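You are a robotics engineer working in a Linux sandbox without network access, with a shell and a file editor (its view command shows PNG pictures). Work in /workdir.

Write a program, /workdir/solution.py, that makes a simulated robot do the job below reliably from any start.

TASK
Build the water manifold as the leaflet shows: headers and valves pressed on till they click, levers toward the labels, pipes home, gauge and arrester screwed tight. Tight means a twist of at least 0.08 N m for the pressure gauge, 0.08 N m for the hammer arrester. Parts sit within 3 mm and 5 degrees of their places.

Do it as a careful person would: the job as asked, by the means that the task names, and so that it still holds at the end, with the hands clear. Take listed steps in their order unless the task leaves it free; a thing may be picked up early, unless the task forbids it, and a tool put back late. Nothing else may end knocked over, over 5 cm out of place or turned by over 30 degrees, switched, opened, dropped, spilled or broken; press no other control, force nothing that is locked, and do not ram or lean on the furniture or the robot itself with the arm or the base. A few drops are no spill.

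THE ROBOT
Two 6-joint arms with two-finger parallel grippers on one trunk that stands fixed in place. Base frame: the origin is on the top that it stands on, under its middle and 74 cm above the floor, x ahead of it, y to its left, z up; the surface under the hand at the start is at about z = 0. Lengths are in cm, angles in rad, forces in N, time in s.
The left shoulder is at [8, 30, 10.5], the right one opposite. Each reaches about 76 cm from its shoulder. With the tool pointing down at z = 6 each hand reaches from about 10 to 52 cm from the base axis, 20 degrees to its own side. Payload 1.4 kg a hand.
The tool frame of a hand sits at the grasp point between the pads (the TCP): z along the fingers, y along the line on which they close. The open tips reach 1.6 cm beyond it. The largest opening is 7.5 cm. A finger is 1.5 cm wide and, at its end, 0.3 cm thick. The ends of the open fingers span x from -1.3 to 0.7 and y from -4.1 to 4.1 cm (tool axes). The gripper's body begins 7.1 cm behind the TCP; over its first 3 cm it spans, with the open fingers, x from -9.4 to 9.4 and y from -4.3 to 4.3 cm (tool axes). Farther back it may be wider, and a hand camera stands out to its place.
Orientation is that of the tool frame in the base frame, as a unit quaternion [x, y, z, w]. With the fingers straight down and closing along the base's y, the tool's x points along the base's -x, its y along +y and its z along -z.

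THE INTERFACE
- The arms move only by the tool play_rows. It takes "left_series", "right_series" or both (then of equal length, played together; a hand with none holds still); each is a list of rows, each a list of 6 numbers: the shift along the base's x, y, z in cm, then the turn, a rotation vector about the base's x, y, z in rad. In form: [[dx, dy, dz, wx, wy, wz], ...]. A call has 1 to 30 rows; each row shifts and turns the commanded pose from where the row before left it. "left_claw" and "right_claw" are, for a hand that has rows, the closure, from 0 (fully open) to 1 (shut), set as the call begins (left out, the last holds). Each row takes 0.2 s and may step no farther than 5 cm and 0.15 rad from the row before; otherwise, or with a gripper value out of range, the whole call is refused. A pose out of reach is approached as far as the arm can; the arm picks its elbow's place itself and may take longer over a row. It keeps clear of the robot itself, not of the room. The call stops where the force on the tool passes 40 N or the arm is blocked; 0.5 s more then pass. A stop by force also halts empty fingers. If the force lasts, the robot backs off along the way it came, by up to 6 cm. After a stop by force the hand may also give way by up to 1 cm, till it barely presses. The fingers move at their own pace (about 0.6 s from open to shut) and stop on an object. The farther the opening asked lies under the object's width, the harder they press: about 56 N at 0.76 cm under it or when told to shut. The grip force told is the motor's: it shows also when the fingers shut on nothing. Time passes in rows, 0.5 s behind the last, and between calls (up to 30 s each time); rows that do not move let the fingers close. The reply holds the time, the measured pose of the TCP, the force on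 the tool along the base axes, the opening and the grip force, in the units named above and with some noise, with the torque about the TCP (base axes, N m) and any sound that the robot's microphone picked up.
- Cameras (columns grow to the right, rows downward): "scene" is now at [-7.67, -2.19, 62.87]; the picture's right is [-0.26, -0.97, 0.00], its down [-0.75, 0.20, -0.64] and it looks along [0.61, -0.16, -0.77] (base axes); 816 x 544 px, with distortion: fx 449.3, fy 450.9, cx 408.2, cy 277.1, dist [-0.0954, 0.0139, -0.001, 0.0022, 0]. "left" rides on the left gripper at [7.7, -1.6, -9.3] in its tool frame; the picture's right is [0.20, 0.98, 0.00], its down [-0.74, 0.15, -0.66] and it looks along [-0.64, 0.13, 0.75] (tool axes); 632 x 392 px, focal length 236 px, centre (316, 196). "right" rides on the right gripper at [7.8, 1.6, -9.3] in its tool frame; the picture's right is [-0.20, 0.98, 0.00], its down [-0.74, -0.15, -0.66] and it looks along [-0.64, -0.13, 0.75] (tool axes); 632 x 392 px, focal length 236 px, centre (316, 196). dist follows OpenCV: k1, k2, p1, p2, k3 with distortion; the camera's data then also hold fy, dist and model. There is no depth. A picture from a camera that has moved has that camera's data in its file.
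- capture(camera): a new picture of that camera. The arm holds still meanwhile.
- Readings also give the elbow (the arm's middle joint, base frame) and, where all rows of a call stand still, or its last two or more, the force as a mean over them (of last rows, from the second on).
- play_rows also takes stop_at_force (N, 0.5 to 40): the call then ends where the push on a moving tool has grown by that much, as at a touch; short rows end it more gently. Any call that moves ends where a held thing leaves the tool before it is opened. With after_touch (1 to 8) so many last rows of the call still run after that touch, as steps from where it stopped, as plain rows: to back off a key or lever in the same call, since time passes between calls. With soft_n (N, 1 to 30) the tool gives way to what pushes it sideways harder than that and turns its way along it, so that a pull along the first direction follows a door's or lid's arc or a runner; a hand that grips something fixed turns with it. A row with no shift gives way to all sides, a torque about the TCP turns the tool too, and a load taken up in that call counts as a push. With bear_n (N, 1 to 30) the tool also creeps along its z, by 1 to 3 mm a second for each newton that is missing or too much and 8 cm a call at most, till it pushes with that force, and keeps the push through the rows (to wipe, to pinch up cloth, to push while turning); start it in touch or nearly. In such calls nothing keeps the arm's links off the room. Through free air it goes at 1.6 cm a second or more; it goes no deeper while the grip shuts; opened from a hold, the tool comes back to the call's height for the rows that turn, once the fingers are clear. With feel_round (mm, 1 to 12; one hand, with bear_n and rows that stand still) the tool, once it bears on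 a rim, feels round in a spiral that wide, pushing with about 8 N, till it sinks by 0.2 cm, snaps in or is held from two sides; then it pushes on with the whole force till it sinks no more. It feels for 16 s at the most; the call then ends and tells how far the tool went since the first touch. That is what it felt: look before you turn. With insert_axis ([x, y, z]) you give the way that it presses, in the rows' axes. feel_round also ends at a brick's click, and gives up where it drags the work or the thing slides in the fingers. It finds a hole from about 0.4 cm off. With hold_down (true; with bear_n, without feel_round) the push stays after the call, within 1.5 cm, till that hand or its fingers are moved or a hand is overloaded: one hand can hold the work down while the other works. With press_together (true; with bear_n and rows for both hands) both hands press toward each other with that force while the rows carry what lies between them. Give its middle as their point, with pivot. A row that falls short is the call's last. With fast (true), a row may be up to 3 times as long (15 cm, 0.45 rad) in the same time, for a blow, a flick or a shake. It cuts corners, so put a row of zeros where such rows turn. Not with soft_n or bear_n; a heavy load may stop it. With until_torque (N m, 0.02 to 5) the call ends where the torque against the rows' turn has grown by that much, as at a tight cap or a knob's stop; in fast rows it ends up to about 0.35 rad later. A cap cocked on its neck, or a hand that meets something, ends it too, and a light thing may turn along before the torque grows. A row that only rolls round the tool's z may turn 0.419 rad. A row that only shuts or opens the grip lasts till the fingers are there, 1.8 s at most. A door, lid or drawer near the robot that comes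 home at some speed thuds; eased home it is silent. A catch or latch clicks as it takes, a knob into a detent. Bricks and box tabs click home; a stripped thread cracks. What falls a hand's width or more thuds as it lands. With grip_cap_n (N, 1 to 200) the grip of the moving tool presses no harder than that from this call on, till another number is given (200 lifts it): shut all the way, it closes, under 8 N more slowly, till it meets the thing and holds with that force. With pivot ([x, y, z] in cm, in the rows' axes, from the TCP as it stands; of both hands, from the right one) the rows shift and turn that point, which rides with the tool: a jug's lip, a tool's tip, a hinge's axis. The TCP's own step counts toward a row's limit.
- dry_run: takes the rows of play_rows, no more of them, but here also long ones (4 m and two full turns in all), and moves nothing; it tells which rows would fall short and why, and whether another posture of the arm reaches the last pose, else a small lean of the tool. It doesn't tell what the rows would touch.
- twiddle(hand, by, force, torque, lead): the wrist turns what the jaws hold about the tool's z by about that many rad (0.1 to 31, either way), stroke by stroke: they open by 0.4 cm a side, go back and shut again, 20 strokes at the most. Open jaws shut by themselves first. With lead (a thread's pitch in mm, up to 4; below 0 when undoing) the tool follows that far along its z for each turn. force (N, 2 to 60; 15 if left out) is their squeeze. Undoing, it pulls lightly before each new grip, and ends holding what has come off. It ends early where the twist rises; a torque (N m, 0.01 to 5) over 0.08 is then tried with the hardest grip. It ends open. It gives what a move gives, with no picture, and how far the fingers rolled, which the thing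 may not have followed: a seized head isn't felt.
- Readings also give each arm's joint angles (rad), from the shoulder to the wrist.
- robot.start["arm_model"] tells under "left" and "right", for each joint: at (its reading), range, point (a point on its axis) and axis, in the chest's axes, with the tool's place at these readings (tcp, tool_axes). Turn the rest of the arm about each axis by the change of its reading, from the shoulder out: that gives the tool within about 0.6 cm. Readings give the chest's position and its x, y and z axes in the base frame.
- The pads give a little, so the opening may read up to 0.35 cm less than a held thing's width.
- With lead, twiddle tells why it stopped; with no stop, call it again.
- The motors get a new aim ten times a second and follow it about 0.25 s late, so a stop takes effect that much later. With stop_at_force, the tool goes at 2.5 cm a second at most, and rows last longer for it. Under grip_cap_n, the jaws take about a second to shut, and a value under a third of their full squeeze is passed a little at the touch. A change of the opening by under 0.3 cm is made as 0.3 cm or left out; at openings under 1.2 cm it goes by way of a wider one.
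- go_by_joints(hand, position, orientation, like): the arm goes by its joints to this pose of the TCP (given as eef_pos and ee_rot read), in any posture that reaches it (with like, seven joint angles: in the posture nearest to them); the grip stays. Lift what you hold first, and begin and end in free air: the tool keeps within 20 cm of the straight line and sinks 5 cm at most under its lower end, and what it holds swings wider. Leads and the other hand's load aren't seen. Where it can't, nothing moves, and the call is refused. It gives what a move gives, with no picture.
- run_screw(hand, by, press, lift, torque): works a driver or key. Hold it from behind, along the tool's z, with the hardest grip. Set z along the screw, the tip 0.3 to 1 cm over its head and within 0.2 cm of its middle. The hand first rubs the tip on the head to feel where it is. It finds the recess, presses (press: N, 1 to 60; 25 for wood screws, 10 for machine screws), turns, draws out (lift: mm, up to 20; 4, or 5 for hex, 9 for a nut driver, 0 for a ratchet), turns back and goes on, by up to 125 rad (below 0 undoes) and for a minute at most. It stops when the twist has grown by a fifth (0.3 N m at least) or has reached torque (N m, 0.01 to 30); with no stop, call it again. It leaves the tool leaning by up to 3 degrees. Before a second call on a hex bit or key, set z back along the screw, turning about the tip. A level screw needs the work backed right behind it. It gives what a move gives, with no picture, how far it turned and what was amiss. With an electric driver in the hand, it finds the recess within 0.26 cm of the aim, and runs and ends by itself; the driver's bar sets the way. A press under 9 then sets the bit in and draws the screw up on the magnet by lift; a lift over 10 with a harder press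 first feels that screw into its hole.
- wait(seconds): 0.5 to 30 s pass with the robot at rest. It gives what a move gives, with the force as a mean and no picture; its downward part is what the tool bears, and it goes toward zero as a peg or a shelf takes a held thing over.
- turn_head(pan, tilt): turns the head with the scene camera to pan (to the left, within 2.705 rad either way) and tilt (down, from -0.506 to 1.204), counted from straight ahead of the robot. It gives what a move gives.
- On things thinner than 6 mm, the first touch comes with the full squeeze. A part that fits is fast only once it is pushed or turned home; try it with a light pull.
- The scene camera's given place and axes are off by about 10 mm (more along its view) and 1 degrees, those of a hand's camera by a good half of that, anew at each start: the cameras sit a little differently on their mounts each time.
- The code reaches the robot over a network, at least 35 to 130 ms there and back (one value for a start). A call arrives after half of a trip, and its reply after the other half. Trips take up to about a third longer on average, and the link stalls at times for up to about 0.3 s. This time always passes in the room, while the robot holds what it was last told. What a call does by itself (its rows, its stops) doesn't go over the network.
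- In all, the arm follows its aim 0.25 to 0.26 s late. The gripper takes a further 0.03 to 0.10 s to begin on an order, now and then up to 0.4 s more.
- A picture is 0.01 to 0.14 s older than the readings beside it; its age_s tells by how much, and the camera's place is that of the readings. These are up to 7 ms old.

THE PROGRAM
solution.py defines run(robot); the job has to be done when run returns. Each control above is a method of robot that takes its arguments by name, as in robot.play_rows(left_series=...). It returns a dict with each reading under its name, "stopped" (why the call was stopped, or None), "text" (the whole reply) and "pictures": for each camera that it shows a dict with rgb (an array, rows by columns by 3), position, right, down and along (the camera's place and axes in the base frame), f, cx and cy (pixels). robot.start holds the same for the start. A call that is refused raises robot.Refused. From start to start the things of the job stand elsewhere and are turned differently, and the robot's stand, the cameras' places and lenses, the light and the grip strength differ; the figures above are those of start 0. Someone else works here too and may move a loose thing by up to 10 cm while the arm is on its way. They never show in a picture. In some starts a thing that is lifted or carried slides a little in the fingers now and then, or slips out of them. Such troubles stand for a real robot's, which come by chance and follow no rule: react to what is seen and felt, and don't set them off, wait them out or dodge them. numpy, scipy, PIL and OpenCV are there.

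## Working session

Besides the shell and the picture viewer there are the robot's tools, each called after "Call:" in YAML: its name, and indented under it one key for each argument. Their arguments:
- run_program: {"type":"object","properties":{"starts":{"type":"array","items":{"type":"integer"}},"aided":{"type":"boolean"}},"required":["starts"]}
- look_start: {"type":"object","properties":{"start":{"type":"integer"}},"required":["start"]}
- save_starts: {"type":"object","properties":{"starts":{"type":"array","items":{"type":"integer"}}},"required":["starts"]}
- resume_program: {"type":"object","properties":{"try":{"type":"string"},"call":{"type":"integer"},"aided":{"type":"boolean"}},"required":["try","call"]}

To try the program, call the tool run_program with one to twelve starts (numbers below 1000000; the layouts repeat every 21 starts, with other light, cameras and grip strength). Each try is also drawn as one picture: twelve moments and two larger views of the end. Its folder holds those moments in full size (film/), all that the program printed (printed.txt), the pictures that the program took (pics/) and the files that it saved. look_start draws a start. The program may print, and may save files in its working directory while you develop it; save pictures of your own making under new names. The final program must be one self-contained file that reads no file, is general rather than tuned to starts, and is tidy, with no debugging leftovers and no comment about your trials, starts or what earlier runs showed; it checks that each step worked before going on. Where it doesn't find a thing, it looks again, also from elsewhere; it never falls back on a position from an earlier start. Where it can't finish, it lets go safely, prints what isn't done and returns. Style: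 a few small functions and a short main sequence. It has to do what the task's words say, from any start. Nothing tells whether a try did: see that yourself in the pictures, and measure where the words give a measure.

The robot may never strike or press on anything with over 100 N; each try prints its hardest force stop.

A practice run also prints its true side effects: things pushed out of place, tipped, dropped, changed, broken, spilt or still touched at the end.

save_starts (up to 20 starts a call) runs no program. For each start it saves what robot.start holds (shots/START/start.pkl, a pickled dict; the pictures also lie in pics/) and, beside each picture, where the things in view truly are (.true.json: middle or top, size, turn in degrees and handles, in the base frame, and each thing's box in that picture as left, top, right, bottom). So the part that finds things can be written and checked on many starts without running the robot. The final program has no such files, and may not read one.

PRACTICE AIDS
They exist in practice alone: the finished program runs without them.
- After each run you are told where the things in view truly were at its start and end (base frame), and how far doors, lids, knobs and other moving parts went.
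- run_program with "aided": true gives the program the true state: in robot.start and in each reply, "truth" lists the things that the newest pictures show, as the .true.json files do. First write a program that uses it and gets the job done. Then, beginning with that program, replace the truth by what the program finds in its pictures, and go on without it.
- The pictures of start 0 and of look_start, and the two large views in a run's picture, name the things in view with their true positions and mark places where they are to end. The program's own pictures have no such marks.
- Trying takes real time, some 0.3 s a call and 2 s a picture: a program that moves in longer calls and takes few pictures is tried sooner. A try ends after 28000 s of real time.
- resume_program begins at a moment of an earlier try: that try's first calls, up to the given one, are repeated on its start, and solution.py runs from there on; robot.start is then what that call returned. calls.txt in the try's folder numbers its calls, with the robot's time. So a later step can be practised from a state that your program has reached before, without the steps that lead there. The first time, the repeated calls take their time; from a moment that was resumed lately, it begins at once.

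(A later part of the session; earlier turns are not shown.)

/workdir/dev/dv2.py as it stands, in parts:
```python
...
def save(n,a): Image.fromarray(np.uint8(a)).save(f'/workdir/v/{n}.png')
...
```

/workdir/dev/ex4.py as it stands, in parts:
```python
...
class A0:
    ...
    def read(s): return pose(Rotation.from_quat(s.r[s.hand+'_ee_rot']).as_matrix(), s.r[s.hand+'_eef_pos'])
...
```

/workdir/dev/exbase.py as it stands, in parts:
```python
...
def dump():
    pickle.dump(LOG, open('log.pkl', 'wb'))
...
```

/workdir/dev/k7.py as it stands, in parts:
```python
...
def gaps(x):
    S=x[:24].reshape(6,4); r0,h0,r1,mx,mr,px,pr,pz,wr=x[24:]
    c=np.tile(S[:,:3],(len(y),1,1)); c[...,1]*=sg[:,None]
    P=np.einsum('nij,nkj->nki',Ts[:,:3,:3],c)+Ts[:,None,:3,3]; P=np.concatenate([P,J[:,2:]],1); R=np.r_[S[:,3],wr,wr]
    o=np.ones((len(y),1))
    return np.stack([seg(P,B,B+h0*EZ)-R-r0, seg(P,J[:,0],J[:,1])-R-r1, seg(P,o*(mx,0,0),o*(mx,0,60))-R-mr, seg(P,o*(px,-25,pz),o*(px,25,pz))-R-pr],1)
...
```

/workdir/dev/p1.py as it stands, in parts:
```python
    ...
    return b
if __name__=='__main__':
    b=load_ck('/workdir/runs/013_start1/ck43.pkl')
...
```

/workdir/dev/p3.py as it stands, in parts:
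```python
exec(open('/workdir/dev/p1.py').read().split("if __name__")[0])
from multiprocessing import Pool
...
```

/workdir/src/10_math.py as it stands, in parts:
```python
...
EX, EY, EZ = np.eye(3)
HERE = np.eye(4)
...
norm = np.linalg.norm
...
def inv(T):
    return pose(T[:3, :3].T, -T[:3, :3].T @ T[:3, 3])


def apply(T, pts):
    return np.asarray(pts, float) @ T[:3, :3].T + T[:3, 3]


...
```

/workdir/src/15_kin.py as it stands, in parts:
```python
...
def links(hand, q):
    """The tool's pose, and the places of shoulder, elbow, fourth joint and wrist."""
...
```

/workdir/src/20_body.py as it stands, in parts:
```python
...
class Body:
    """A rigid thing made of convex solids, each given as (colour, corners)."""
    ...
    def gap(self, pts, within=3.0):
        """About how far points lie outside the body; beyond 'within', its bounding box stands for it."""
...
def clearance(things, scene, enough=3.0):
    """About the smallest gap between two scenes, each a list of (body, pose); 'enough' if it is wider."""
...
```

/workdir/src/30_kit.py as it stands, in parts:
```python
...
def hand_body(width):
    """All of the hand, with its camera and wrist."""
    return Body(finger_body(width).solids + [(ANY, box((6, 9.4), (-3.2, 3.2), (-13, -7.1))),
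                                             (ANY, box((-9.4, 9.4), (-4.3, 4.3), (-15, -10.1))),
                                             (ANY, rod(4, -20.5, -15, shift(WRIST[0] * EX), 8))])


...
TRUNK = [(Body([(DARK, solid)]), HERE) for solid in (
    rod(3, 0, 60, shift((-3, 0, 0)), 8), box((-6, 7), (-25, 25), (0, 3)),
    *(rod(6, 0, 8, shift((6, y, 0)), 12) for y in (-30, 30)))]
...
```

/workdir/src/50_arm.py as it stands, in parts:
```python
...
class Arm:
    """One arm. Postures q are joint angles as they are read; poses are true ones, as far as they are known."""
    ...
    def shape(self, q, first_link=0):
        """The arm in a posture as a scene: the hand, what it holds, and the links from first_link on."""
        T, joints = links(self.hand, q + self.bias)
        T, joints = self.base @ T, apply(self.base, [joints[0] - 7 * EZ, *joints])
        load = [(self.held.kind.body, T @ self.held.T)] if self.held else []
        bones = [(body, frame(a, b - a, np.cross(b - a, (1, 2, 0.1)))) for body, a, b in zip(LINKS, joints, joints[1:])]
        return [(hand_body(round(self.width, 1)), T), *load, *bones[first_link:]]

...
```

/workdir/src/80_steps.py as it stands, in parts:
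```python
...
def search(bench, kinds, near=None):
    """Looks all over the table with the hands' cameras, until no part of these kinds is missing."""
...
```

```bash
cd /workdir; cat src/40_view.py src/45_find.py; cat dev/hooks.py
```

```text
# ---------------------------------------------------------------- pictures
# A scene is a list of (body, pose).

class View:
    """An undistorted picture; T is the pose of its camera."""

    def __init__(self, pic):
        self.focal = np.array([pic["f"], pic.get("fy", pic["f"])])
        self.centre = np.array([pic["cx"] - 0.5, pic["cy"] - 0.5])
        rgb = np.ascontiguousarray(pic["rgb"])
        if "dist" in pic:
            K = np.vstack([np.c_[np.diag(self.focal), self.centre], EZ])
            rgb = cv2.undistort(rgb, K, np.asarray(pic["dist"], float))
        self.rgb, self.size = np.float32(rgb), np.array(rgb.shape[1::-1])
        axes = np.column_stack([pic["right"], pic["down"], pic["along"]])
        self.T = pose(Rotation.from_matrix(axes).as_matrix(), pic["position"])

    def project(self, pts, T=HERE):
        c = apply(inv(self.T) @ T, pts)
        return c[..., :2] / np.maximum(c[..., 2:], 0.5) * self.focal + self.centre

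    def rays(self, uv):
        return np.c_[(uv - self.centre) / self.focal, np.ones(len(uv))] @ self.T[:3, :3].T

    def on_level(self, uv, z):
        d = self.rays(uv)
        return self.T[:3, 3] + d * ((z - self.T[2, 3]) / np.minimum(d[:, 2], -1e-3))[:, None]

    def grid(self, step):
        return np.mgrid[step // 2:self.size[0]:step, step // 2:self.size[1]:step].reshape(2, -1).T

    def inside(self, uv, border=4):
        return ((uv > border) & (uv < self.size - 1 - border)).all(-1)

    def sample(self, image, uv):
        uv = np.clip(uv + 0.5, 0, self.size - 1).astype(int)
        return image[uv[..., 1], uv[..., 0]]

    def cast(self, scene, uv):
        """What these pixels should show: depth, number of the solid (0 on: of the first body) and colour."""
        rays, count = self.rays(uv), 0
        far, solid, colour = np.full(len(uv), np.inf), np.full(len(uv), -1), np.full(len(uv), ANY)
        for body, T in scene:
            d, k = body.cast(apply(inv(T), self.T[:3, 3]), rays @ T[:3, :3])
            hit = d < far
            far[hit], solid[hit], colour[hit] = d[hit], count + k[hit], body.colour[k[hit]]
            count += len(body.solids)
        return far, solid, colour

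    def balance(self, scene):
        """Works out shades that don't depend on the light, taking the wood and the plate as the standard."""
        mix = np.float32([[1 / 6] * 3, [1, 0, -1], [-2.34, 4, -1.66]])
        shade = cv2.transform(np.log(cv2.GaussianBlur(self.rgb, (0, 0), 0.6) + 10), mix)
        uv = self.grid(20)
        colour = self.cast(scene, uv)[2]
        known = (colour == WOOD) | (colour == GREY)
        shade -= np.median((self.sample(shade, uv) - SHADES[colour])[known if known.sum() > 20 else ...], 0)
        self.shade = np.clip(shade, np.float32([-9, -0.5, -1.4]), np.float32([9, 1, 0.56]))
        self.glint = np.clip((self.rgb.min(2) - 170) / 50, 0, 1)
        hues = np.vstack([SHADES[:GREY, 1:], [(0.15, 0)]]).astype(np.float32)
        self.hue = np.argmin([(self.shade[..., 1] - a) ** 2 + (self.shade[..., 2] - b) ** 2 for a, b in hues], 0)
        return self

    def outline(self, body, T, others, spacing=3.0):
        """The visible points of a body's outline, with their normals and the colours on either side."""
        pts, edges = body.rim(apply(inv(T), self.T[:3, 3]), spacing / self.focal[0])
        uv, depth = self.project(pts, T), apply(inv(self.T) @ T, pts)[:, 2]
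        ok = self.inside(uv) & (depth > 2)
        pts, edges, uv, depth = pts[ok], edges[ok], uv[ok], depth[ok]
        along = self.project(pts + 0.01 * (body.verts[edges[:, 1]] - body.verts[edges[:, 0]]), T) - uv
        out = self.project(pts + 0.01 * (body.planes[edges[:, 2], :3] + body.planes[edges[:, 3], :3]), T) - uv
        n = along[:, ::-1] * (1, -1)
        n *= (np.sign((n * out).sum(1)) / (norm(n, axis=1) + 1e-12))[:, None]
        far, solid, colour = (a.reshape(2, -1) for a in self.cast([(body, T), *others], np.r_[uv - 1.2 * n, uv + 1.2 * n]))
        ok = (solid[0] == edges[:, 4]) & (far[1] > depth - 0.3) & (colour[0] != colour[1])
        return SimpleNamespace(pts=pts[ok], uv=uv[ok], n=n[ok], inner=colour[0][ok], outer=colour[1][ok])

    def edges_near(self, line, reach):
        """How far along its normal the real edge lies from each outline point, and how clear it is."""
        s, rows = np.arange(-reach - 3, reach + 3.01, 0.5), np.arange(len(line.uv))
        xy = np.float32(line.uv[:, None] + s[:, None] * line.n[:, None])
        aside = np.float32(line.n[:, None, ::-1] * (1, -1))

        def profile(image):
            return sum(cv2.remap(image, xy + k * aside, None, cv2.INTER_LINEAR, borderMode=cv2.BORDER_REPLICATE)
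                       for k in (-1, 0, 1)) / 3

        def fall(f, w):
            c, n = np.cumsum(f, 1) - f / 2, f.shape[1]
            return (2 * c[:, 6:n - 6] - c[:, 6 - w:n - 6 - w] - c[:, 6 + w:n - 6 + w]) / w

        shade, shiny = profile(self.shade), (line.inner <= COPPER) & ~np.isin(line.outer, (WHITE, CREAM))
        shade += (SHADES[line.inner][:, None] - shade) * (profile(self.glint) * shiny[:, None])[..., None]
        contrast = SHADES[line.inner] - SHADES[line.outer]
        clear = (fall(shade, 5) * (contrast / norm(contrast, axis=1)[:, None])[:, None]).sum(2)
        s = s[6:-6]
        k = np.argmax(clear * np.exp(-0.5 * (s / reach) ** 2), 1)
        rgb = profile(self.rgb)
        sharp = (fall(rgb, 3) * fall(rgb, 6)[rows, k][:, None]).sum(2)
        j = np.clip(np.argmax(np.where(abs(np.arange(len(s)) - k[:, None]) <= 2, sharp, -1e9), 1), 1, len(s) - 2)
        a, b, c = sharp[rows, j - 1], sharp[rows, j], sharp[rows, j + 1]
        return s[j] + 0.5 * np.clip(0.5 * (a - c) / np.minimum(a - 2 * b + c, -1e-6), -1, 1), clear[rows, k]


def fit(view, body, T, others, spread, reaches=(7, 4, 3, 2, 2), pivot=None, start=None):
    """Moves a body from T until its outline lies on the picture's edges. spread tells how far it may be from
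    T (shifts and turns about pivot, in the view's frame). Returns the pose, the share of the outline that
    matches, and the number of outline points."""
    pivot = apply(T, body.mid) if pivot is None else pivot
    guess, T = T, T if start is None else start
    for reach in reaches:
        line = view.outline(body, T, others)
        if len(line.uv) < 8:
            return SimpleNamespace(T=T, match=0.0, count=0, info=np.zeros((6, 6)))
        offset, clear = view.edges_near(line, reach)
        pts = apply(T, line.pts)
        c = apply(inv(view.T), pts)
        slope = np.c_[line.n, -(line.n * c[:, :2]).sum(1) / c[:, 2]] * view.focal[0] / c[:, 2:] @ view.T[:3, :3].T
        moved = T @ inv(guess)
        J = np.c_[slope, np.cross(pts - apply(moved, pivot), slope)]
        gone = np.r_[apply(moved, pivot) - pivot, rotvec(moved[:3, :3])]
        prior, x = np.diag((reach / np.asarray(spread)) ** 2), np.zeros(6)
        for width in (0.8, 0.6, 0.4, 0.3, 0.3):
            w = (clear > 0.1) / (1 + ((offset - J @ x) / (reach * width)) ** 2)
            info = J.T @ (w[:, None] * J)
            x = np.linalg.solve(info + prior, J.T @ (w * offset) - prior @ gone)
        T = shift(x[:3]) @ turn(x[3:], apply(moved, pivot)) @ T
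    match = np.mean((abs(offset - J @ x) < 1.0) & (clear > 0.1))
    return SimpleNamespace(T=T, match=match, count=len(pts), info=info / reach ** 2)


def likeliest(view, body, T, others, moves, count=3):
    """The few of these moves of a body that bring its outline onto the picture's edges best."""
    line = view.outline(body, T, others, 5.0)
    if len(line.uv) < 8:
        return []
    uv = view.project(apply(T, line.pts) @ moves[:, :3, :3].transpose(0, 2, 1) + moves[:, None, :3, 3])
    shade, contrast = cv2.GaussianBlur(view.shade, (0, 0), 1.3), SHADES[line.inner] - SHADES[line.outer]
    inner, outer = (view.sample(shade, uv + side * line.n) for side in (-2.5, 2.5))
    score = np.clip(((inner - outer) * contrast / norm(contrast, axis=1)[:, None]).sum(2), -0.2, 0.4).mean(1)
    found = []
    for _ in range(count):
        found.append(score.argmax())
        score[norm(uv - uv[found[-1]], axis=2).mean(1) < 7] = -9
    return [moves[k] @ T for k in found]


def track(view, body, T, others, spread, reach=20):
    """Like fit, for a body that may be as many as reach pixels from where it is expected in the picture."""
    eye, ray = view.T[:3, 3], unit(apply(T, body.mid) - view.T[:3, 3])
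    steps = np.arange(-reach, reach + 1, 2) / view.focal[0]
    swings = np.array([turn(frame(eye, ray, view.T[:3, 0])[:3, :2] @ v, eye) for v in product(steps, steps)])
    fits = [fit(view, body, T, others, spread, start=start) for start in [T] + likeliest(view, body, T, others, swings)]
    return max(fits, key=lambda f: f.match * min(f.count, 40))


# ---------------------------------------------------------------- finding parts

@dataclass(eq=False)
class Part:
    kind: Kind
    T: np.ndarray
    match: float = 1.0
    sure: bool = False  # seen clearly and from close by

    @property
    def place(self):
        return apply(self.T, self.kind.body.mid)


@lru_cache(None)
def core_points(kind):
    """Points along the middle of each solid, with their hues."""
    pts, hues = [], []
    for colour, corners in kind.body.solids:
        lo, hi = corners.min(0), corners.max(0)
        half = np.maximum((hi - lo) / 2 - max(0.5, (hi - lo).min() / 2), 0)
        axes = [np.linspace(-h, h, 1 + min(int(1.5 * h), 4)) if h > 0.7 else [0] for h in half]
        pts += [(lo + hi) / 2 + p for p in product(*axes)]
        hues += [min(colour, GREY)] * (len(pts) - len(hues))
    return np.array(pts), np.array(hues)


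@lru_cache(None)
def stencil(kind, rest):
    """For a way of resting: the pose about an anchor of the key colour, the anchor's height, and marks
    (point, hue, weight) that tell where a hue should show and, by weights below zero, where it shouldn't."""
    pts, hues = core_points(kind)
    T = shift(-apply(kind.rests[rest], pts[hues == kind.key].mean(0))) @ kind.rests[rest]
    verts = apply(T, kind.body.verts)
    weights = 1 / np.sqrt(np.bincount(hues)[hues])
    a = np.arange(0, 2 * np.pi, np.pi / 6)
    ways = np.c_[np.cos(a), np.sin(a), 0 * a]
    level = verts[np.argmax(verts @ ways.T, 0)] * (1, 1, 0) + 0.9 * ways
    main = np.bincount(hues).argmax()
    marks = np.r_[apply(T, pts), level], np.r_[hues, [main] * 12], np.r_[weights / weights.sum(), [-0.06] * 12]
    return T, -verts[:, 2].min(), marks


def guesses(view, kind, seeds, ground, count):
    """Rough poses of a kind whose marks agree with the picture, anchored at the seed pixels; the best first."""
    maps = np.stack([cv2.GaussianBlur(np.float32(view.hue == hue), (0, 0), 1.2) for hue in range(GREY + 1)], -1)
    found = []
    for rest, R in enumerate(kind.rests):
        T, height, (marks, hues, weights) = stencil(kind, rest)
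        spots = view.on_level(seeds, BOARD_TOP + height)
        spots = view.on_level(seeds, ground(spots) + height)
        spots = spots[np.unique((spots / 0.5).round(), axis=0, return_index=True)[1]]
        steps = 1 if kind.round and abs(R[2, 2]) > 0.9 else max(24, int(3 * norm(kind.body.hi - kind.body.lo)))
        turns = [turn(EZ * 2 * np.pi * k / steps) for k in range(steps)]
        score = np.zeros((steps, len(spots)))
        for k, Z in enumerate(turns):
            uv = np.clip(view.project(spots[:, None] + apply(Z, marks)) + 0.5, 0, view.size - 1).astype(int)
            score[k] = maps[uv[..., 1], uv[..., 0], hues] @ weights
        for _ in range(count if len(spots) else 0):
            k, i = np.unravel_index(score.argmax(), score.shape)
            if score[k, i] < 0.25:
                break
            found.append((score[k, i], shift(spots[i]) @ turns[k] @ T))
            alike = abs((np.arange(steps) - k + steps // 2) % steps - steps // 2) <= steps // 6
            score[np.ix_(alike, norm(spots - spots[i], axis=1) < 2.2)] = 0
    return found


def colour_match(view, part, others):
    """The pixels within a part's outline; how well their hues agree with it, all colours counting alike; and how
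    many more of them agree with it than with what lies behind."""
    uv = view.project(part.kind.body.verts, part.T)
    lo, hi = np.maximum(uv.min(0), 0), np.minimum(uv.max(0), view.size - 1)
    step = max(1.0, np.sqrt(np.prod(np.maximum(hi - lo, 0)) / 2500))
    uv = np.mgrid[lo[0]:hi[0]:step, lo[1]:hi[1]:step].reshape(2, -1).T
    far, _, colour = view.cast([(part.kind.body, part.T)], uv)
    uv, far, colour = (a[np.isfinite(far)] for a in (uv, far, colour))
    behind, _, backdrop = view.cast(others, uv)
    uv, colour, backdrop = (a[far < behind + 0.3] for a in (uv, colour, np.where(backdrop == ANY, WOOD, backdrop)))
    if len(uv) < 10:
        return SimpleNamespace(uv=uv, agreement=0.0, unseen=True, gain=0.0)
    hue, want = view.sample(view.hue, uv), np.minimum(colour, GREY)
    lit = np.clip(view.sample(view.shade, uv)[:, 0] / (SHADES[colour, 0] * 0.5 + 1e-6), 0, 1)
    right = np.select([hue == want, (want <= COPPER) & (view.sample(view.glint, uv) > 0.5),
                       (want + hue == COPPER + RED) & (hue * want > 0), (want == GREY) & (hue == WOOD)],
                      [np.where(colour >= WHITE, lit, 1), 1, 0.6, 0.4])
    weights = 1 / np.sqrt(np.bincount(colour)[colour])
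    unseen = any(np.sum((want == mark) & (hue == mark)) < 4 for mark in (RED, BLUE) if mark in part.kind.body.colour)
    return SimpleNamespace(uv=uv, agreement=right @ weights / weights.sum() * (0.8 if unseen else 1), unseen=unseen,
                           gain=(right - (hue == np.minimum(backdrop, GREY))).sum() * step ** 2)


def overlap(a, b):
    """Whether two parts would take up the same room."""
    return any((p.kind.body.gap(apply(inv(p.T) @ q.T, core_points(q.kind)[0]), 1.0) < 0.05).any()
               for p, q in ((a, b), (b, a)))


def alike(a, b):
    corners = box(*np.c_[a.kind.body.lo, a.kind.body.hi]) * (EZ if a.kind.round else 1)
    return a.kind is b.kind and norm(apply(a.T, corners) - apply(b.T, corners), axis=1).max() < 1.0


def suspects(view, kinds, others, ground, region, count=8):
    """Rough guesses at parts of these kinds within region (a test for points), the likeliest first."""
    uv, rough = view.grid(2), []
    uv = uv[region(view.on_level(uv, 3.0))]
    for key in sorted({kind.key for kind in kinds}):
        seeds = uv[view.sample(cv2.erode(np.uint8(view.hue == key), np.ones((2, 2))), uv) > 0]
        seeds = seeds[np.unique((view.on_level(seeds, 3.0) / 0.4).round(), axis=0, return_index=True)[1]]
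        seeds = seeds[np.isin(view.cast(others, seeds)[2], (WOOD, ANY) + (GREY,) * (key != GREY))]
        rough += [Part(kind, T, score) for kind in kinds if kind.key == key and len(seeds)
                  for score, T in guesses(view, kind, seeds, ground, count)]
    return sorted(rough, key=lambda part: -part.match)


def lookalikes(part):
    """What a part is easily taken for: a header rolled over, a valve end for end or of the other colour."""
    if part.kind.family == "header":
        poses = [part.T @ turn(k * 90 * DEG * EY, 1.6 * EZ) for k in (1, 2, 3)]
        return [Part(part.kind, T) for T in poses if T[2, 2] > -0.5]
    flipped = part.T @ turn(np.pi * EX, part.kind.body.mid)
    return [Part(kind, T) for kind in (BLUE_VALVE, RED_VALVE) for T in (part.T, flipped) if part.kind.family == "valve"]


def weigh(view, rough, others, known=()):
    """Fits guessed parts to a picture's edges, and weighs the evidence for each."""
    found = list(known)
    for guess in rough:
        body, scale = guess.kind.body, view.focal[0] / norm(guess.place - view.T[:3, 3])
        size = norm(body.hi - body.lo)
        near = [(other, T) for other, T in others if hides(view, other, T, guess.place, size / 2 + 2)]
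        if any(alike(guess, f.part) for f in found) or colour_match(view, guess, near).agreement < 0.3:
            continue
        reaches = [r for r in (18, 11) if r < scale * size / 15] + [7, 4, 3, 2, 2]
        seen = fit(view, body, guess.T, near, (1.5, 1.5, 0.4, 1.5 / size, 1.5 / size, 0.4), reaches)
        if seen.count > max(10, 0.4 * len(view.outline(body, seen.T, []).uv)):
            colours = colour_match(view, Part(guess.kind, seen.T), near)
            match = seen.match * colours.agreement
            part = Part(guess.kind, seen.T, match, match > 0.45 and scale > 8 and not colours.unseen)
            found.append(SimpleNamespace(part=part, uv=colours.uv, evidence=colours.gain * np.sqrt(match) * (1 + 0.05 * guess.sure)))
    return found


def winners(view, found):
    """Of parts that would explain the same pixels or take the same room, the one with the most evidence."""
    kept = []
    for f in sorted(found, key=lambda f: -f.evidence):
        taken = np.isfinite(view.cast([(p.kind.body, p.T) for p in kept], f.uv)[0])
        if f.part.match > 0.3 and taken.mean() < 0.4 and not any(overlap(f.part, other) for other in kept):
            kept.append(f.part)
    return kept


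def recognise(view, rough, others):
    """Which of these guessed parts, or of their lookalikes, a picture shows."""
    found = weigh(view, rough, others)
    return winners(view, weigh(view, [p for part in winners(view, found) for p in lookalikes(part)], others, found))


def hides(view, body, T, point, radius):
    """Whether a body may show in a picture within radius of a point."""
    eye, middle = view.T[:3, 3], apply(T, body.mid)
    spans = [np.arcsin(min(1.0, r / norm(p - eye))) for p, r in ((point, radius), (middle, norm(body.hi - body.mid)))]
    return max(spans) > 1.5 or angle(point - eye, middle - eye) < sum(spans)


# ---- dev hooks
import pickle as _pk, time as _tm, os as _os, traceback as _tb
np.set_printoptions(precision=2, suppress=True, linewidth=200)
_log = open('log.txt', 'w'); _S = SimpleNamespace(t=0, n=0, pic=0, truth=None, bench=None, views=[], calls=0)
def LOG(*a):
    print('%6.1f c%d p%d' % (_S.t, _S.calls, _S.pic), *[('%.2f' % x if isinstance(x, (float, np.floating)) else x) for x in a], file=_log, flush=True)
def err(A, B):
    e = step_between(A, B); return '[%s|%s]' % (' '.join('%.2f' % x for x in e[:3]), ' '.join('%.1f' % x for x in e[3:] / DEG))
class Spy:
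    def __init__(s, r): s.r = r; s.start = r.start; s.Refused = r.Refused
    def __getattr__(s, name):
        f = getattr(s.r, name)
        def g(**kw):
            out = f(**kw); _S.t = out.get('time', _S.t); _S.calls += 1
            if name == 'capture': _S.pic += 1; _S.truth = out.get('truth')
            extra = [l for l in out['text'].split('\n') if l and not l.startswith(('left_', 'right_', 'chest', 'head', 'time', 'left joints', 'right joints', 'truth'))]
            if extra and name != 'capture': LOG('   say', name, ' / '.join(extra)[:300])
            return out
        return g
def wrap(name, after, owner=None):
    f = getattr(owner, name) if owner else globals()[name]
    def g(*a, **k):
        t0 = _tm.process_time(); out = f(*a, **k); after(out, _tm.process_time() - t0, *a, **k); return out
    if owner: setattr(owner, name, g)
    else: globals()[name] = g
def keep(tag, view, **kw):
    d = dict(tag=tag, rgb=np.uint8(view.rgb), focal=view.focal, centre=view.centre, T=view.T, truth=_S.truth, t=_S.t, **kw); b = _S.bench
    if b: d.update(plate=b.plate, mounted=[(p.kind.name, p.T) for p in b.mounted], loose=[(p.kind.name, p.T) for p in b.loose], arms=[dict(q=a.q, pose=a.pose, width=a.width, base=a.base, bias=a.bias, mount=a.mount, held=a.held and (a.held.kind.name, a.held.T)) for a in b.arms])
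    _pk.dump(d, open('view%03d.pkl' % _S.pic, 'wb'))
wrap('__init__', lambda o, dt, s, r: setattr(_S, 'bench', s), Bench)
wrap('hand_view', lambda o, dt, b, arm: keep(arm.hand, o[0]))
wrap('head_view', lambda o, dt, b: keep('scene', o[0]))
wrap('track', lambda o, dt, v, body, T, *a, **k: LOG('   track', len(body.solids), 'm', o.match, 'n', o.count, err(T, o.T), 'cpu', dt))
wrap('learn_mount', lambda o, dt, b, arm: LOG('mount', arm.hand, o, err(arm.told_mount, arm.mount)))
wrap('calibrate', lambda o, dt, arm, s: LOG('calib', arm.hand, len(s), arm.bias / DEG, err(HERE, arm.base), err(arm.finger_mount, arm.mount), 'cpu', dt))
wrap('travel', lambda o, dt, b, arm, q: LOG(' travel', arm.hand, arm.pose[:3, 3], 'miss', err(arm.pose_at(q), arm.pose), 'cpu', dt))
def _wt(arm):
    if not arm.held: return 0.0
    q = arm.q; a0 = inverse(arm.hand, arm.aim_for(q)) - arm.sag - q
    return float((inverse(arm.hand, arm.aim) - q)[:4] * STIFFNESS[:4] / BAND[:4] ** 2 / STIFFNESS[:4] @ a0[:4] / (a0[:4] / BAND[:4] ** 2 @ a0[:4]) * arm.held.kind.weight)
wrap('settle', lambda o, dt, arm, T, *a, **k: LOG(' settle', arm.hand, 'miss', err(T, arm.pose), 'F', arm.reply[arm.hand + '_force'], 'tare', arm.tare), Arm)
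wrap('update', lambda o, dt, *a, **k: LOG('update', 'cpu', dt, '; '.join('%s %s %.2f' % (p.kind.name[:9], p.place.round(1), p.match) for p in o)))
def _desc(m):
    if not m: return 'NONE'
    T = m.start @ m.grip.T; G = m.goal @ m.grip.T
    return '%s steps %d h%s w%.1f/%.1f tilt %.0f->%.0f to %s up%.0f cost %.1f' % (m.arm.hand, m.steps, np.round(m.grip.middle, 1), m.width, m.release, angle(T[:3, 2], -EZ) / DEG, angle(G[:3, 2], -EZ) / DEG, m.goal[:3, 3].round(0), m.goal[2, 2], m.cost)
wrap('plan', lambda o, dt, b, part, seat, *a: LOG('PLAN', part.kind.name, part.place, _desc(o), 'cpu', dt))
wrap('set_width', lambda o, dt, arm, w, **k: LOG(' width', w, '->', arm.width, 'grip', arm.reply[arm.hand + '_finger_force']), Arm)
def _true_of(kind, near):
    W = _S.bench.plate @ inv(shift((36.3, -10, PLATE_TOP)))
    c = [(norm(apply(W, t['centre']) - near), apply(W, t['centre']), t) for t in _S.truth or [] if t['name'] == kind.name]
    return min(c, key=lambda x: x[0]) if c else None
def _held(o, dt, b, arm, *a):
    p = apply(arm.pose @ arm.held.T, arm.held.kind.body.mid); t = _true_of(arm.held.kind, p)
    if t: LOG('   held est-true', p - t[1], 'true', t[2]['centre'], 'yaw', t[2]['yaw'], 'tilt', t[2]['tilt'])
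wrap('look_at_load', _held)
def _left(o, dt, b, arm, move, seat):
    p = apply(b.plate @ seat.T, seat.kind.body.mid); t = _true_of(seat.kind, p)
    if t: LOG('DONE', seat.kind.name, 'true-seat', t[1] - p, 'true', t[2]['centre'], 'yaw', t[2]['yaw'], 'tilt', t[2]['tilt'], t[2]['foot_top_z'])
wrap('fit_on', _left); wrap('screw_tight', lambda o, dt, b, seat: _left(o, dt, b, 0, 0, seat))
def _ck(o, dt, b, *a):
    if any(x.held for x in b.arms): return
    _pk.dump(dict(plate=b.plate, mounted=[SEATS.index(p) for p in b.mounted], loose=[(p.kind.name, p.T, p.match, p.sure) for p in b.loose], pic=_S.pic, calls=_S.calls,
        arms=[{k: v for k, v in vars(x).items() if k not in ('robot', 'reply')} for x in b.arms], slack={SEATS.index(k): v for k, v in b.slack.items()}, rest={k: v for k, v in vars(b).items() if k not in ('robot', 'arms', 'plate', 'built', 'mounted', 'loose', 'slack')}), open('ck%d.pkl' % _S.calls, 'wb')); LOG('CK', _S.calls)
wrap('advance', _ck)
_prepare = prepare
def prepare(robot):
    if robot.start['time'] < 1:
        b = _prepare(robot); LOG('STOCK', [k.name for k in KINDS if b.misses(k)], len(b.loose))
        for _ in range(10 * _os.path.exists('/workdir/dev/closeup')):
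            c = [p for p in b.loose if not p.sure and p.kind.family not in ('pipe', 'header')]
            try: c and inspect(b, min(c, key=lambda p: norm(p.place - b.arms[1].pose[:3, 3])).place)
            except Setback as e: LOG('SETBACK', e)
        _ck(0, 0, b); return b
    c = [d for f in open('/workdir/dev/resume.txt').read().split() for d in [_pk.load(open('/workdir/runs/' + f, 'rb'))]]
    d = min(c, key=lambda d: sum(norm(a['told'][:3, 3] - robot.start[a['hand'] + '_eef_pos']) for a in d['arms']))
    b = _S.bench = Bench.__new__(Bench); vars(b).update(d['rest']); b.robot, b.plate, b.mounted, b.arms, b.built = robot, d['plate'], [], [], PLATE.body
    _S.calls, _S.pic = d['calls'], d['pic']
    b.slack = {SEATS[k]: v for k, v in d['slack'].items()}
    for k in d['mounted']: b.add(SEATS[k])
    b.loose = [Part([k for k in KINDS if k.name == n][0], *r) for n, *r in d['loose']]
    for a in d['arms']: x = Arm.__new__(Arm); x.tare = 1.0; vars(x).update(a); x.robot = robot; x.note(robot.start); b.arms.append(x)
    return b
_fill = fill
def fill(b, seat):
    LOG('SEAT', SEATS.index(seat), seat.kind.name)
    if SEATS.index(seat) > 9 and SEATS[SEATS.index(seat) - 6] not in b.mounted: return
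    try: _fill(b, seat)
    except Setback as e:
        LOG('GAVE UP', e); print('gave up', SEATS.index(seat))
        if any(a.held for a in b.arms) or seat.kind.family == 'header': raise
_run = run
def run(robot):
    try: _run(Spy(robot))
    except Exception: LOG(_tb.format_exc()); print(_tb.format_exc()[-600:])
    LOG('cpu total', _tm.process_time())
```

```bash
cd /workdir; cat dev/dv2.py | head -50; cat > dev/d1.py <<'E'
exec(open('/workdir/dev/p1.py').read().split("if __name__")[0])
import re, collections
D=pickle.load(open('/workdir/runs/017_start5/dry.pkl','rb'))
c=collections.Counter()
for i,(h,P,qs,w,t) in enumerate(D):
    l=[x for x in t.split('\n') if 'hand' in x and ('fall' in x or 'reach' in x)]
    s=re.sub(r'[-\d.]+','#',' '.join(l)); s=re.sub(r'(#,? ?)+','# ',s)
    c[(i//120 if i<240 else 2 if i<380 else 3,s[:220])]+=1
for k,v in sorted(c.items()): print(v,k)
print(D[1][-1][-500:])
E
python3 dev/d1.py
```

```text
import os
os.environ['OPENBLAS_NUM_THREADS']='1'
import sys,glob,json,pickle,time
from PIL import Image
for _f in sorted(glob.glob('/workdir/src/*.py')): exec(compile(open(_f).read(),_f,'exec'))
np.set_printoptions(precision=3, suppress=True, linewidth=170)
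def rundir(n,s='*'): return sorted(glob.glob(f'/workdir/runs/{n:03d}_start{s}'))[0]
def save(n,a): Image.fromarray(np.uint8(a)).save(f'/workdir/v/{n}.png')
def truth(s):
    return list({(t['name'],tuple(t['centre'])):t for f in glob.glob(f'/workdir/shots/{s}/pics/*.true.json') for t in json.load(open(f))['things']}.values())
def draw(v, items, zoom=600, pad=15, flip=True, whole=False):
    Ss = [v.outline(b, T, o, 1.5) for b, T, o in items]; uv = np.vstack([S.uv for S in Ss]+[np.zeros((0,2))])
    if whole or not len(uv): lo,hi=np.zeros(2,int),v.size
    else: lo = np.maximum(uv.min(0) - pad, 0).astype(int); hi = np.minimum(uv.max(0) + pad, v.size).astype(int)
    if zoom > 20: zoom = zoom / (hi - lo).max()
    im = cv2.resize(np.uint8(v.rgb[lo[1]:hi[1], lo[0]:hi[0]]), None, fx=zoom, fy=zoom, interpolation=cv2.INTER_CUBIC)
    for p in (uv - lo + .5) * zoom - .5: cv2.circle(im, (int(round(p[0])), int(round(p[1]))), 0 if zoom<1.9 else 1, (0, 255, 0), -1)
    return np.ascontiguousarray(im[::-1, ::-1]) if flip and v.size[0]<700 else im
def tile(ims, name, cols=3):
    h = max(i.shape[0] for i in ims); w = max(i.shape[1] for i in ims)
    W = np.zeros((h * ((len(ims) + cols - 1) // cols), w * cols, 3), np.uint8)
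    for k, i in enumerate(ims): W[k // cols * h:k // cols * h + i.shape[0], k % cols * w:k % cols * w + i.shape[1]] = i
    save(name, W)
def ortho(v,x0,x1,y0,y1,z,s=20):
    X,Y=np.meshgrid(np.arange(x1,x0,-1/s),np.arange(y1,y0,-1/s),indexing='ij')
    uv=v.project(np.stack([X,Y,X*0+z],-1)).astype(np.float32)
    return np.uint8(np.clip(cv2.remap(v.rgb,uv[...,0],uv[...,1],cv2.INTER_CUBIC),0,255))
P0=shift((36.3,-10,PLATE_TOP))
def kind_of(name): return [k for k in KINDS if k.name==name][0]
def load_view(f):
    d=pickle.load(open(f,'rb')); v=View.__new__(View); v.rgb=np.float32(d['rgb']); v.focal=d['focal']; v.centre=d['centre']; v.T=d['T']; v.size=np.array(v.rgb.shape[1::-1])
    b=Bench.__new__(Bench); b.plate=d['plate']; b.mounted=[Part(kind_of(n),T) for n,T in d['mounted']]; b.loose=[Part(kind_of(n),T) for n,T in d['loose']]; b.arms=[]
    b.built=PLATE.body
    b.built=joined([p for p in b.mounted if p.kind.family=="header"])
    for h,a in zip(SIDE,d['arms']):
        A=Arm.__new__(Arm); A.hand=h; A.told=forward(h,a['q']); A.width=a['width']; A.base=a['base']; A.bias=a['bias']; A.mount=a['mount']; A.held=a['held'] and Part(kind_of(a['held'][0]),a['held'][1]); b.arms.append(A)
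    if d['tag']=='scene': hid=[p for A in b.arms for p in A.shape(A.q)]; A=None
    else: A=b.arms[d['tag']=='right']; hid=[(finger_body(round(A.width,2)),A.pose)]+A.shape(A.q,4)[1:]
    v.balance(b.things()+hid)
    return SimpleNamespace(v=v,b=b,hid=hid,arm=A,d=d,W=b.plate@inv(P0))
def est_truth(p,W):
    """centre, yaw, tilt of a found part in the truth's terms"""
    T=inv(W)@p.T; return apply(T,p.kind.body.mid), np.degrees(np.arccos(T[2,2]))
PAL=np.uint8([(230,200,0),(220,110,50),(255,0,0),(0,60,255),(110,85,60),(150,150,150),(255,255,255),(0,0,0),(250,240,200),(60,90,60)])
40 (0, '')
43 (0, "right hand would fall short: row # (row # : the arm would meet the robot's body; short by # cm and # rad; no clear posture reaches the last pose from here)")
37 (0, "right hand would fall short: row # (row # : the arm would meet the robot's body; short by # cm and # rad; no clear posture reaches the last pose from here; it does with the tool turned by [# ] rad about the base axes)")
27 (1, '')
47 (1, "right hand would fall short: row # (row # : the arm would meet the robot's body; short by # cm and # rad; no clear posture reaches the last pose from here)")
46 (1, "right hand would fall short: row # (row # : the arm would meet the robot's body; short by # cm and # rad; no clear posture reaches the last pose from here; it does with the tool turned by [# ] rad about the base axes)")
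117 (2, '')
2 (2, "right hand would fall short: row # (row # : the arm would meet the robot's body; short by # cm and # rad; another posture of the arm reaches the last pose)")
5 (2, "right hand would fall short: row # (row # : the arm would meet the robot's body; short by # cm and # rad; no clear posture reaches the last pose from here)")
16 (2, "right hand would fall short: row # (row # : the arm would meet the robot's body; short by # cm and # rad; no clear posture reaches the last pose from here; it does with the tool turned by [# ] rad about the base axes)")
85 (3, '')
2 (3, 'right hand would fall short: row # (row # : the arm would meet the other arm; short by # cm and # rad; no clear posture reaches the last pose from here)')
11 (3, 'right hand would fall short: row # (row # : the arm would meet the other arm; short by # cm and # rad; no clear posture reaches the last pose from here; it does with the tool turned by [# ] rad about the base axes)')
2 (3, "right hand would fall short: row # (row # : the arm would meet the robot's body; short by # cm and # rad; no clear posture reaches the last pose from here; it does with the tool turned by [# ] rad about the base axes)")
every row is in reach
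```

```bash
cd /workdir; cat > dev/d2.py <<'E'
exec(open('/workdir/dev/p1.py').read().split("if __name__")[0])
import re, collections
D=pickle.load(open('/workdir/runs/017_start5/dry.pkl','rb'))
def mk(h,w):
    A=Arm.__new__(Arm); A.hand=h; A.base=HERE; A.bias=np.zeros(6); A.width=w; A.held=None; return A
S=[]  # (group, q_ok_last, q_bad or None, width, qs)
for i,(h,P,qs,w,t) in enumerate(D):
    m=re.search(r'\(row (\d+): the arm would meet (.*?);',t)
    g=i//120 if i<240 else 2 if i<380 else 3
    k=int(m.group(1)) if m else None
    S.append((g,P,k,w,qs,m and m.group(2)))
pickle.dump(S,open('dev/dryS.pkl','wb'))
if __name__=='__main__':
  for g in range(4):
    rows=[]
    for gg,P,k,w,qs,why in S:
        if gg!=g: continue
        A=mk('right',w); L=mk('left',7.5)
        def gaps(q):
            sh=A.shape(q); hand=[sh[0]]
            return [clearance(hand,[t],12) for t in TRUNK[:3]]+[clearance(hand,sh[-3:-2],12),clearance(hand,sh[-4:-3],12),clearance(hand+sh[-2:],L.shape(qs[0]),12)]
        rows.append((k is not None,gaps(P[k] if k else P[-1]),gaps(P[k-1]) if k else None))
    print('group',g,' cols: mast,bar,rbase,upper,link0,other')
    bad=np.array([r[1] for r in rows if r[0]]); ok=np.array([r[1] for r in rows if not r[0]]+[r[2] for r in rows if r[0]])
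    print(' bad min-gap pct',np.percentile(bad.min(1),[0,10,50,90,100]), 'which',collections.Counter(bad.argmin(1)))
    print(' ok  min-gap pct',np.percentile(ok.min(1),[0,10,25,50,90]))
    for j in range(6):
        b=bad[bad.argmin(1)==j,j]; print('  ',j,'bad',np.percentile(b,[0,25,50,75,100]) if len(b) else '', 'ok lowest',np.sort(ok[:,j])[:6])
E
python3 dev/d2.py
```

```text
group 0  cols: mast,bar,rbase,upper,link0,other
 bad min-gap pct [-3.793 -3.021 -1.119 -0.083  1.202] which Counter({np.int64(3): 54, np.int64(4): 20, np.int64(2): 4, np.int64(1): 2})
 ok  min-gap pct [-3.954 -2.284 -1.307 -0.123  1.089]
   0 bad  ok lowest [3.378 5.019 5.236 5.283 5.769 6.094]
   1 bad [0.093 0.37  0.647 0.925 1.202] ok lowest [-0.523  0.508  0.555  0.559  0.968  1.208]
   2 bad [-1.485 -0.924 -0.607 -0.079  1.112] ok lowest [-1.226 -0.994 -0.343 -0.278 -0.212 -0.029]
   3 bad [-3.793 -2.302 -1.41  -0.598  0.535] ok lowest [-3.954 -3.839 -3.305 -3.204 -3.147 -2.917]
   4 bad [-3.731 -1.241 -0.717 -0.38   0.612] ok lowest [-3.561 -2.892 -2.723 -2.374 -2.089 -1.983]
   5 bad  ok lowest [12. 12. 12. 12. 12. 12.]
group 1  cols: mast,bar,rbase,upper,link0,other
 bad min-gap pct [-3.857 -2.67  -1.113 -0.183  2.01 ] which Counter({np.int64(3): 63, np.int64(4): 27, np.int64(2): 2, np.int64(1): 1})
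 ok  min-gap pct [-3.849 -2.162 -1.493 -0.421  1.733]
   0 bad  ok lowest [3.037 4.024 6.35  6.777 6.89  8.821]
   1 bad [-0.597 -0.597 -0.597 -0.597 -0.597] ok lowest [-0.043  0.061  1.202  2.129  2.32   2.441]
   2 bad [-0.393  0.065  0.523  0.981  1.439] ok lowest [-2.368 -0.38  -0.364 -0.259 -0.124  0.14 ]
   3 bad [-3.857 -2.193 -1.657 -0.592  1.026] ok lowest [-3.849 -3.676 -3.657 -3.545 -3.527 -3.073]
   4 bad [-3.576 -1.098 -0.818 -0.56   2.01 ] ok lowest [-3.212 -2.741 -2.595 -2.546 -2.107 -1.938]
   5 bad  ok lowest [12. 12. 12. 12. 12. 12.]
group 2  cols: mast,bar,rbase,upper,link0,other
 bad min-gap pct [-3.921 -2.696 -1.402  0.452  1.736] which Counter({np.int64(0): 9, np.int64(3): 8, np.int64(1): 5, np.int64(4): 1})
 ok  min-gap pct [-3.663 -1.008  0.459  2.353  6.625]
   0 bad [-2.711 -2.101 -1.569 -1.172  1.736] ok lowest [-2.539 -2.315 -1.179 -0.826 -0.556 -0.514]
   1 bad [-0.259  0.054  0.182  0.52   1.283] ok lowest [-1.45  -1.273 -0.679 -0.382 -0.127 -0.023]
   2 bad  ok lowest [-0.149  0.027  0.148  0.22   0.348  0.572]
   3 bad [-3.921 -2.739 -1.891 -1.084  0.169] ok lowest [-3.663 -3.079 -2.945 -2.386 -2.238 -2.17 ]
   4 bad [-1.381 -1.381 -1.381 -1.381 -1.381] ok lowest [-2.438 -2.358 -2.096 -2.02  -1.654 -0.765]
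   5 bad  ok lowest [5.343 6.056 6.601 7.235 7.904 7.978]
group 3  cols: mast,bar,rbase,upper,link0,other
 bad min-gap pct [-2.533 -1.598 -0.341  1.874  2.891] which Counter({np.int64(5): 14, np.int64(1): 1})
 ok  min-gap pct [-1.349  1.027  2.366  5.244 10.933]
   0 bad  ok lowest [4.451 4.728 5.011 5.29  5.355 5.437]
   1 bad [1.879 1.879 1.879 1.879 1.879] ok lowest [0.967 1.603 1.716 2.104 2.235 2.64 ]
   2 bad  ok lowest [12. 12. 12. 12. 12. 12.]
   3 bad  ok lowest [ 5.619  9.214  9.784 11.162 11.228 11.742]
   4 bad  ok lowest [12. 12. 12. 12. 12. 12.]
   5 bad [-2.533 -1.07  -0.412  0.208  2.891] ok lowest [-1.349 -1.114 -0.359 -0.224  0.739  0.775]
```

```bash
cd /workdir; cat > dev/d3.py <<'E'
exec(open('/workdir/dev/p1.py').read().split("if __name__")[0])
S=pickle.load(open('dev/dryS.pkl','rb'))
Q=[];Y=[];Wd=[];G=[]
for g,P,k,w,qs,why in S:
    if why=='the other arm': continue
    idx=[(k,1),(k-1,0),(max(k-3,0),0)] if k else [(24,0)]
    for i,y in idx: Q.append(P[i]);Y.append(y);Wd.append(w);G.append(g)
Q=np.array(Q);Y=np.array(Y);Wd=np.array(Wd);G=np.array(G)
Ts=np.array([links('right',q)[0] for q in Q]); J=np.array([links('right',q)[1] for q in Q])
# where on my hand model is the nearest point to the upper arm axis / base axis for the bad ones
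def seg(p,a,b):
    d=b-a; t=np.clip(((p-a[:,None])*d[:,None]).sum(-1)/(d*d).sum(-1)[:,None],0,1); return norm(p-a[:,None]-t[...,None]*d[:,None],axis=-1)
def model(x,detail=False):
    sp=x[:4*K].reshape(K,4); b=x[4*K:]
    pts=np.vstack([sp[:,:3],sp[:,:3]*(1,-1,1)]); r=np.r_[sp[:,3],sp[:,3]]
    loc=np.repeat(pts[None],len(Q),0); loc[:,[0,1,K,K+1],1]+=np.sign(pts[[0,1,K,K+1],1])*Wd[:,None]/2
    p=np.einsum('nij,nkj->nki',Ts[:,:3,:3],loc)+Ts[:,None,:3,3]
    one=np.ones((len(Q),1))
    ax=np.cross(EZ,J[:,0]-(6,-30,10.5))/2
    g=[seg(p,J[:,0],J[:,1])-2.5, seg(p,J[:,0]-b[0]*ax,J[:,0]+b[0]*ax)-b[1], seg(p,one*(6,-30,0),one*(6,-30,b[2]))-b[3],
       seg(p,one*(b[4],-25,b[5]),one*(b[4],25,b[5]))-b[6], seg(p,one*(b[7],0,0),one*(b[7],0,60))-b[8], seg(p,J[:,1]-b[9]*ax,J[:,1]+b[9]*ax)-b[10]]
    g=np.stack(g,-1)-r[None,:,None]
    return g if detail else g.min((1,2))
sp0=np.array([(0,.3,0,1),(-2,1.2,-5,1.5),(7.7,1.6,-10,2.5),(-7.5,2,-8,2),(-4.4,1,-12,3.5),(-4.4,.1,-17,3.5),(2,1,-11,2),(7,.5,-14,2.)]); K=len(sp0)
x0=np.r_[sp0.ravel(),2,3.5,6,4.5,3,1,3,-3,3,2,3.5]
best=None
rng=np.random.default_rng(0)
for trial in range(6):
    x=x0+rng.normal(0,.7,len(x0))*(trial>0)
    for s in (1,.5,.25):
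        f=lambda x: np.r_[np.sqrt(np.logaddexp(0,model(x)*(2*Y-1)/s)+1e-9),(x-x0)*0.25]
        r=least_squares(f,x,max_nfev=40); x=r.x
    m=model(x); e=((m<0)!=Y).sum(); print(trial,r.cost,e,flush=True)
    if best is None or r.cost<best[0]: best=(r.cost,x)
x=best[1]; m=model(x); print(x[:4*K].reshape(K,4).round(1),x[4*K:].round(1))
print('bad',np.percentile(m[Y==1],[0,10,50,90,97,100]),'ok',np.percentile(m[Y==0],[0,3,10,25,50]))
g=model(x,True)[Y==1]; import collections
print(collections.Counter((int(i//6%K),int(i%6)) for i in g.reshape(len(g),-1).argmin(1)))
E
time python3 dev/d3.py
```

```text
0 238.8400338328942 135
1 255.33895863725908 143
2 237.7681902172668 153
3 237.59208920821703 137
4 237.47009319217034 138
5 237.9025719192332 159
[[  1.2   0.   -2.6   1.7]
 [ -1.2  -0.   -5.9   3.7]
 [  9.6  -2.2  -6.6  -0.4]
 [ -7.8   0.   -6.    5.2]
 [ -4.    0.5 -11.8   2.9]
 [ -3.9   1.4 -17.7   2.5]
 [  1.4   0.2 -10.8   1. ]
 [  8.6   1.8 -12.4   0.4]] [ 0.2  3.8  5.2  6.1  5.2  1.6  0.9 -3.4  2.   2.   3.5]
bad [-3.463 -1.238 -0.185  0.94   2.147  3.261] ok [-2.16  -0.807  0.008  0.602  1.613]
Counter({(1, 1): 55, (2, 1): 45, (2, 0): 29, (0, 1): 24, (0, 2): 10, (3, 3): 8, (3, 4): 7, (1, 2): 6, (3, 1): 4, (3, 2): 3, (7, 0): 2, (5, 4): 2, (2, 2): 1, (7, 1): 1, (7, 4): 1})
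real	4m9.480s
user	3m50.413s
sys	0m18.530s
```

```bash
cd /workdir; cat > dev/d4.py <<'E'
exec(open('/workdir/dev/p1.py').read().split("if __name__")[0])
import re
D=pickle.load(open('/workdir/runs/017_start5/dry.pkl','rb'))
sh=np.array([[float(x) for x in m.groups()] for d in D for m in [re.search(r'short by ([\d.]+) cm and ([\d.]+) rad',d[-1])] if m]); print(np.percentile(sh,[0,10,50,90,100],axis=0))
for d in D[:6]: print([x for x in d[-1].split('\n') if 'fall' in x])
S=pickle.load(open('dev/dryS.pkl','rb'))
Q=[];Y=[];Wd=[];G=[]
for g,P,k,w,qs,why in S:
    if why=='the other arm': continue
    idx=[(k,1),(max(k-2,0),0)] if k else [(24,0)]
    for i,y in idx: Q.append(P[i]);Y.append(y);Wd.append(w);G.append(g)
Y=np.array(Y)
F=[]
for q,w in zip(Q,Wd):
    T,(s,e,f,wr)=links('right',q)
    sol=hand_body(w).solids
    groups=[np.array([s]),np.linspace(s,e,20)[3:],np.linspace((6,-30,0),(6,-30,5),4),np.linspace((3,-25,1),(3,25,1),40),np.linspace((-3,0,0),(-3,0,40),30)]
    row=[]
    for part in (sol[:6],sol[6:9],sol[9:10],sol[10:11],sol[11:]):
        key=(w,len(row)); B=globals().setdefault('C',{}).get(key) or C.setdefault(key,Body(part))
        row.append([B.gap(apply(inv(T),p),15).min() for p in groups])
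    F.append(row)
F=np.array(F)
def m(x): return (F-x[:5,None]-x[None,5:]).min((1,2))
x=np.r_[np.zeros(5),5,3,6,3,3]
for s in (1,.5,.25): x=least_squares(lambda x:np.r_[np.sqrt(np.logaddexp(0,m(x)*(2*Y-1)/s)+1e-9),x[0]*5],x).x
print(x,((m(x)<0)!=Y).sum(),len(Y)); print('bad',np.percentile(m(x)[Y==1],[0,10,50,90,97,100]),'ok',np.percentile(m(x)[Y==0],[0,3,10,25,50]))
E
time python3 dev/d4.py
```

```text
[[0.2   0.   ]
 [0.4   0.017]
 [0.7   0.052]
 [1.    0.087]
 [2.4   0.192]]
["right hand would fall short: row 18, 19, 20, 21, 22, 23, 24 (row 18: the arm would meet the robot's body; short by 0.6 cm and 0.017 rad; no clear posture reaches the last pose from here; it does with the tool turned by [0.454, -0.262, 0.0] rad about the base axes)"]
[]
["right hand would fall short: row 19, 20, 21, 22, 23, 24 (row 19: the arm would meet the robot's body; short by 0.6 cm and 0.07 rad; no clear posture reaches the last pose from here)"]
["right hand would fall short: row 14, 15, 16, 17, 18, 19, 20, 21, 22, 23, 24 (row 14: the arm would meet the robot's body; short by 0.6 cm and 0.07 rad; no clear posture reaches the last pose from here)"]
["right hand would fall short: row 24 (row 24: the arm would meet the robot's body; short by 0.8 cm and 0.087 rad; no clear posture reaches the last pose from here)"]
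["right hand would fall short: row 13, 14, 15, 16, 17, 20, 21, 22, 23, 24 (row 13: the arm would meet the robot's body; short by 0.8 cm and 0.087 rad; no clear posture reaches the last pose from here)"]
[ -0.      0.436  -0.921 -11.943  -1.738   3.909   2.768   3.107   2.68    2.559] 124 665
bad [-2.735 -1.264 -0.441  0.802  1.647  4.151] ok [-2.052 -0.719 -0.098  0.489  1.517]
real	0m1.679s
user	0m1.301s
sys	0m0.144s
```

```bash
cd /workdir; ls runs/016_start1/film | head -20; python3 -c "
from PIL import Image
import glob
f=sorted(glob.glob('runs/016_start1/film/*'))
im=[Image.open(x).convert('RGB') for x in (f[3],f[7])]; print(im[0].size)
W=Image.new('RGB',(1300,490))
for i,x in enumerate(im): W.paste(x.resize((650,int(650*x.size[1]/x.size[0]))),(650*i,0))
W.save('v/a.png')"
```

```text
00_0s.png
01_13s.png
02_61s.png
03_93s.png
04_145s.png
05_186s.png
06_262s.png
07_330s.png
08_458s.png
09_576s.png
10_753s.png
11_811s.png
(640, 400)
```

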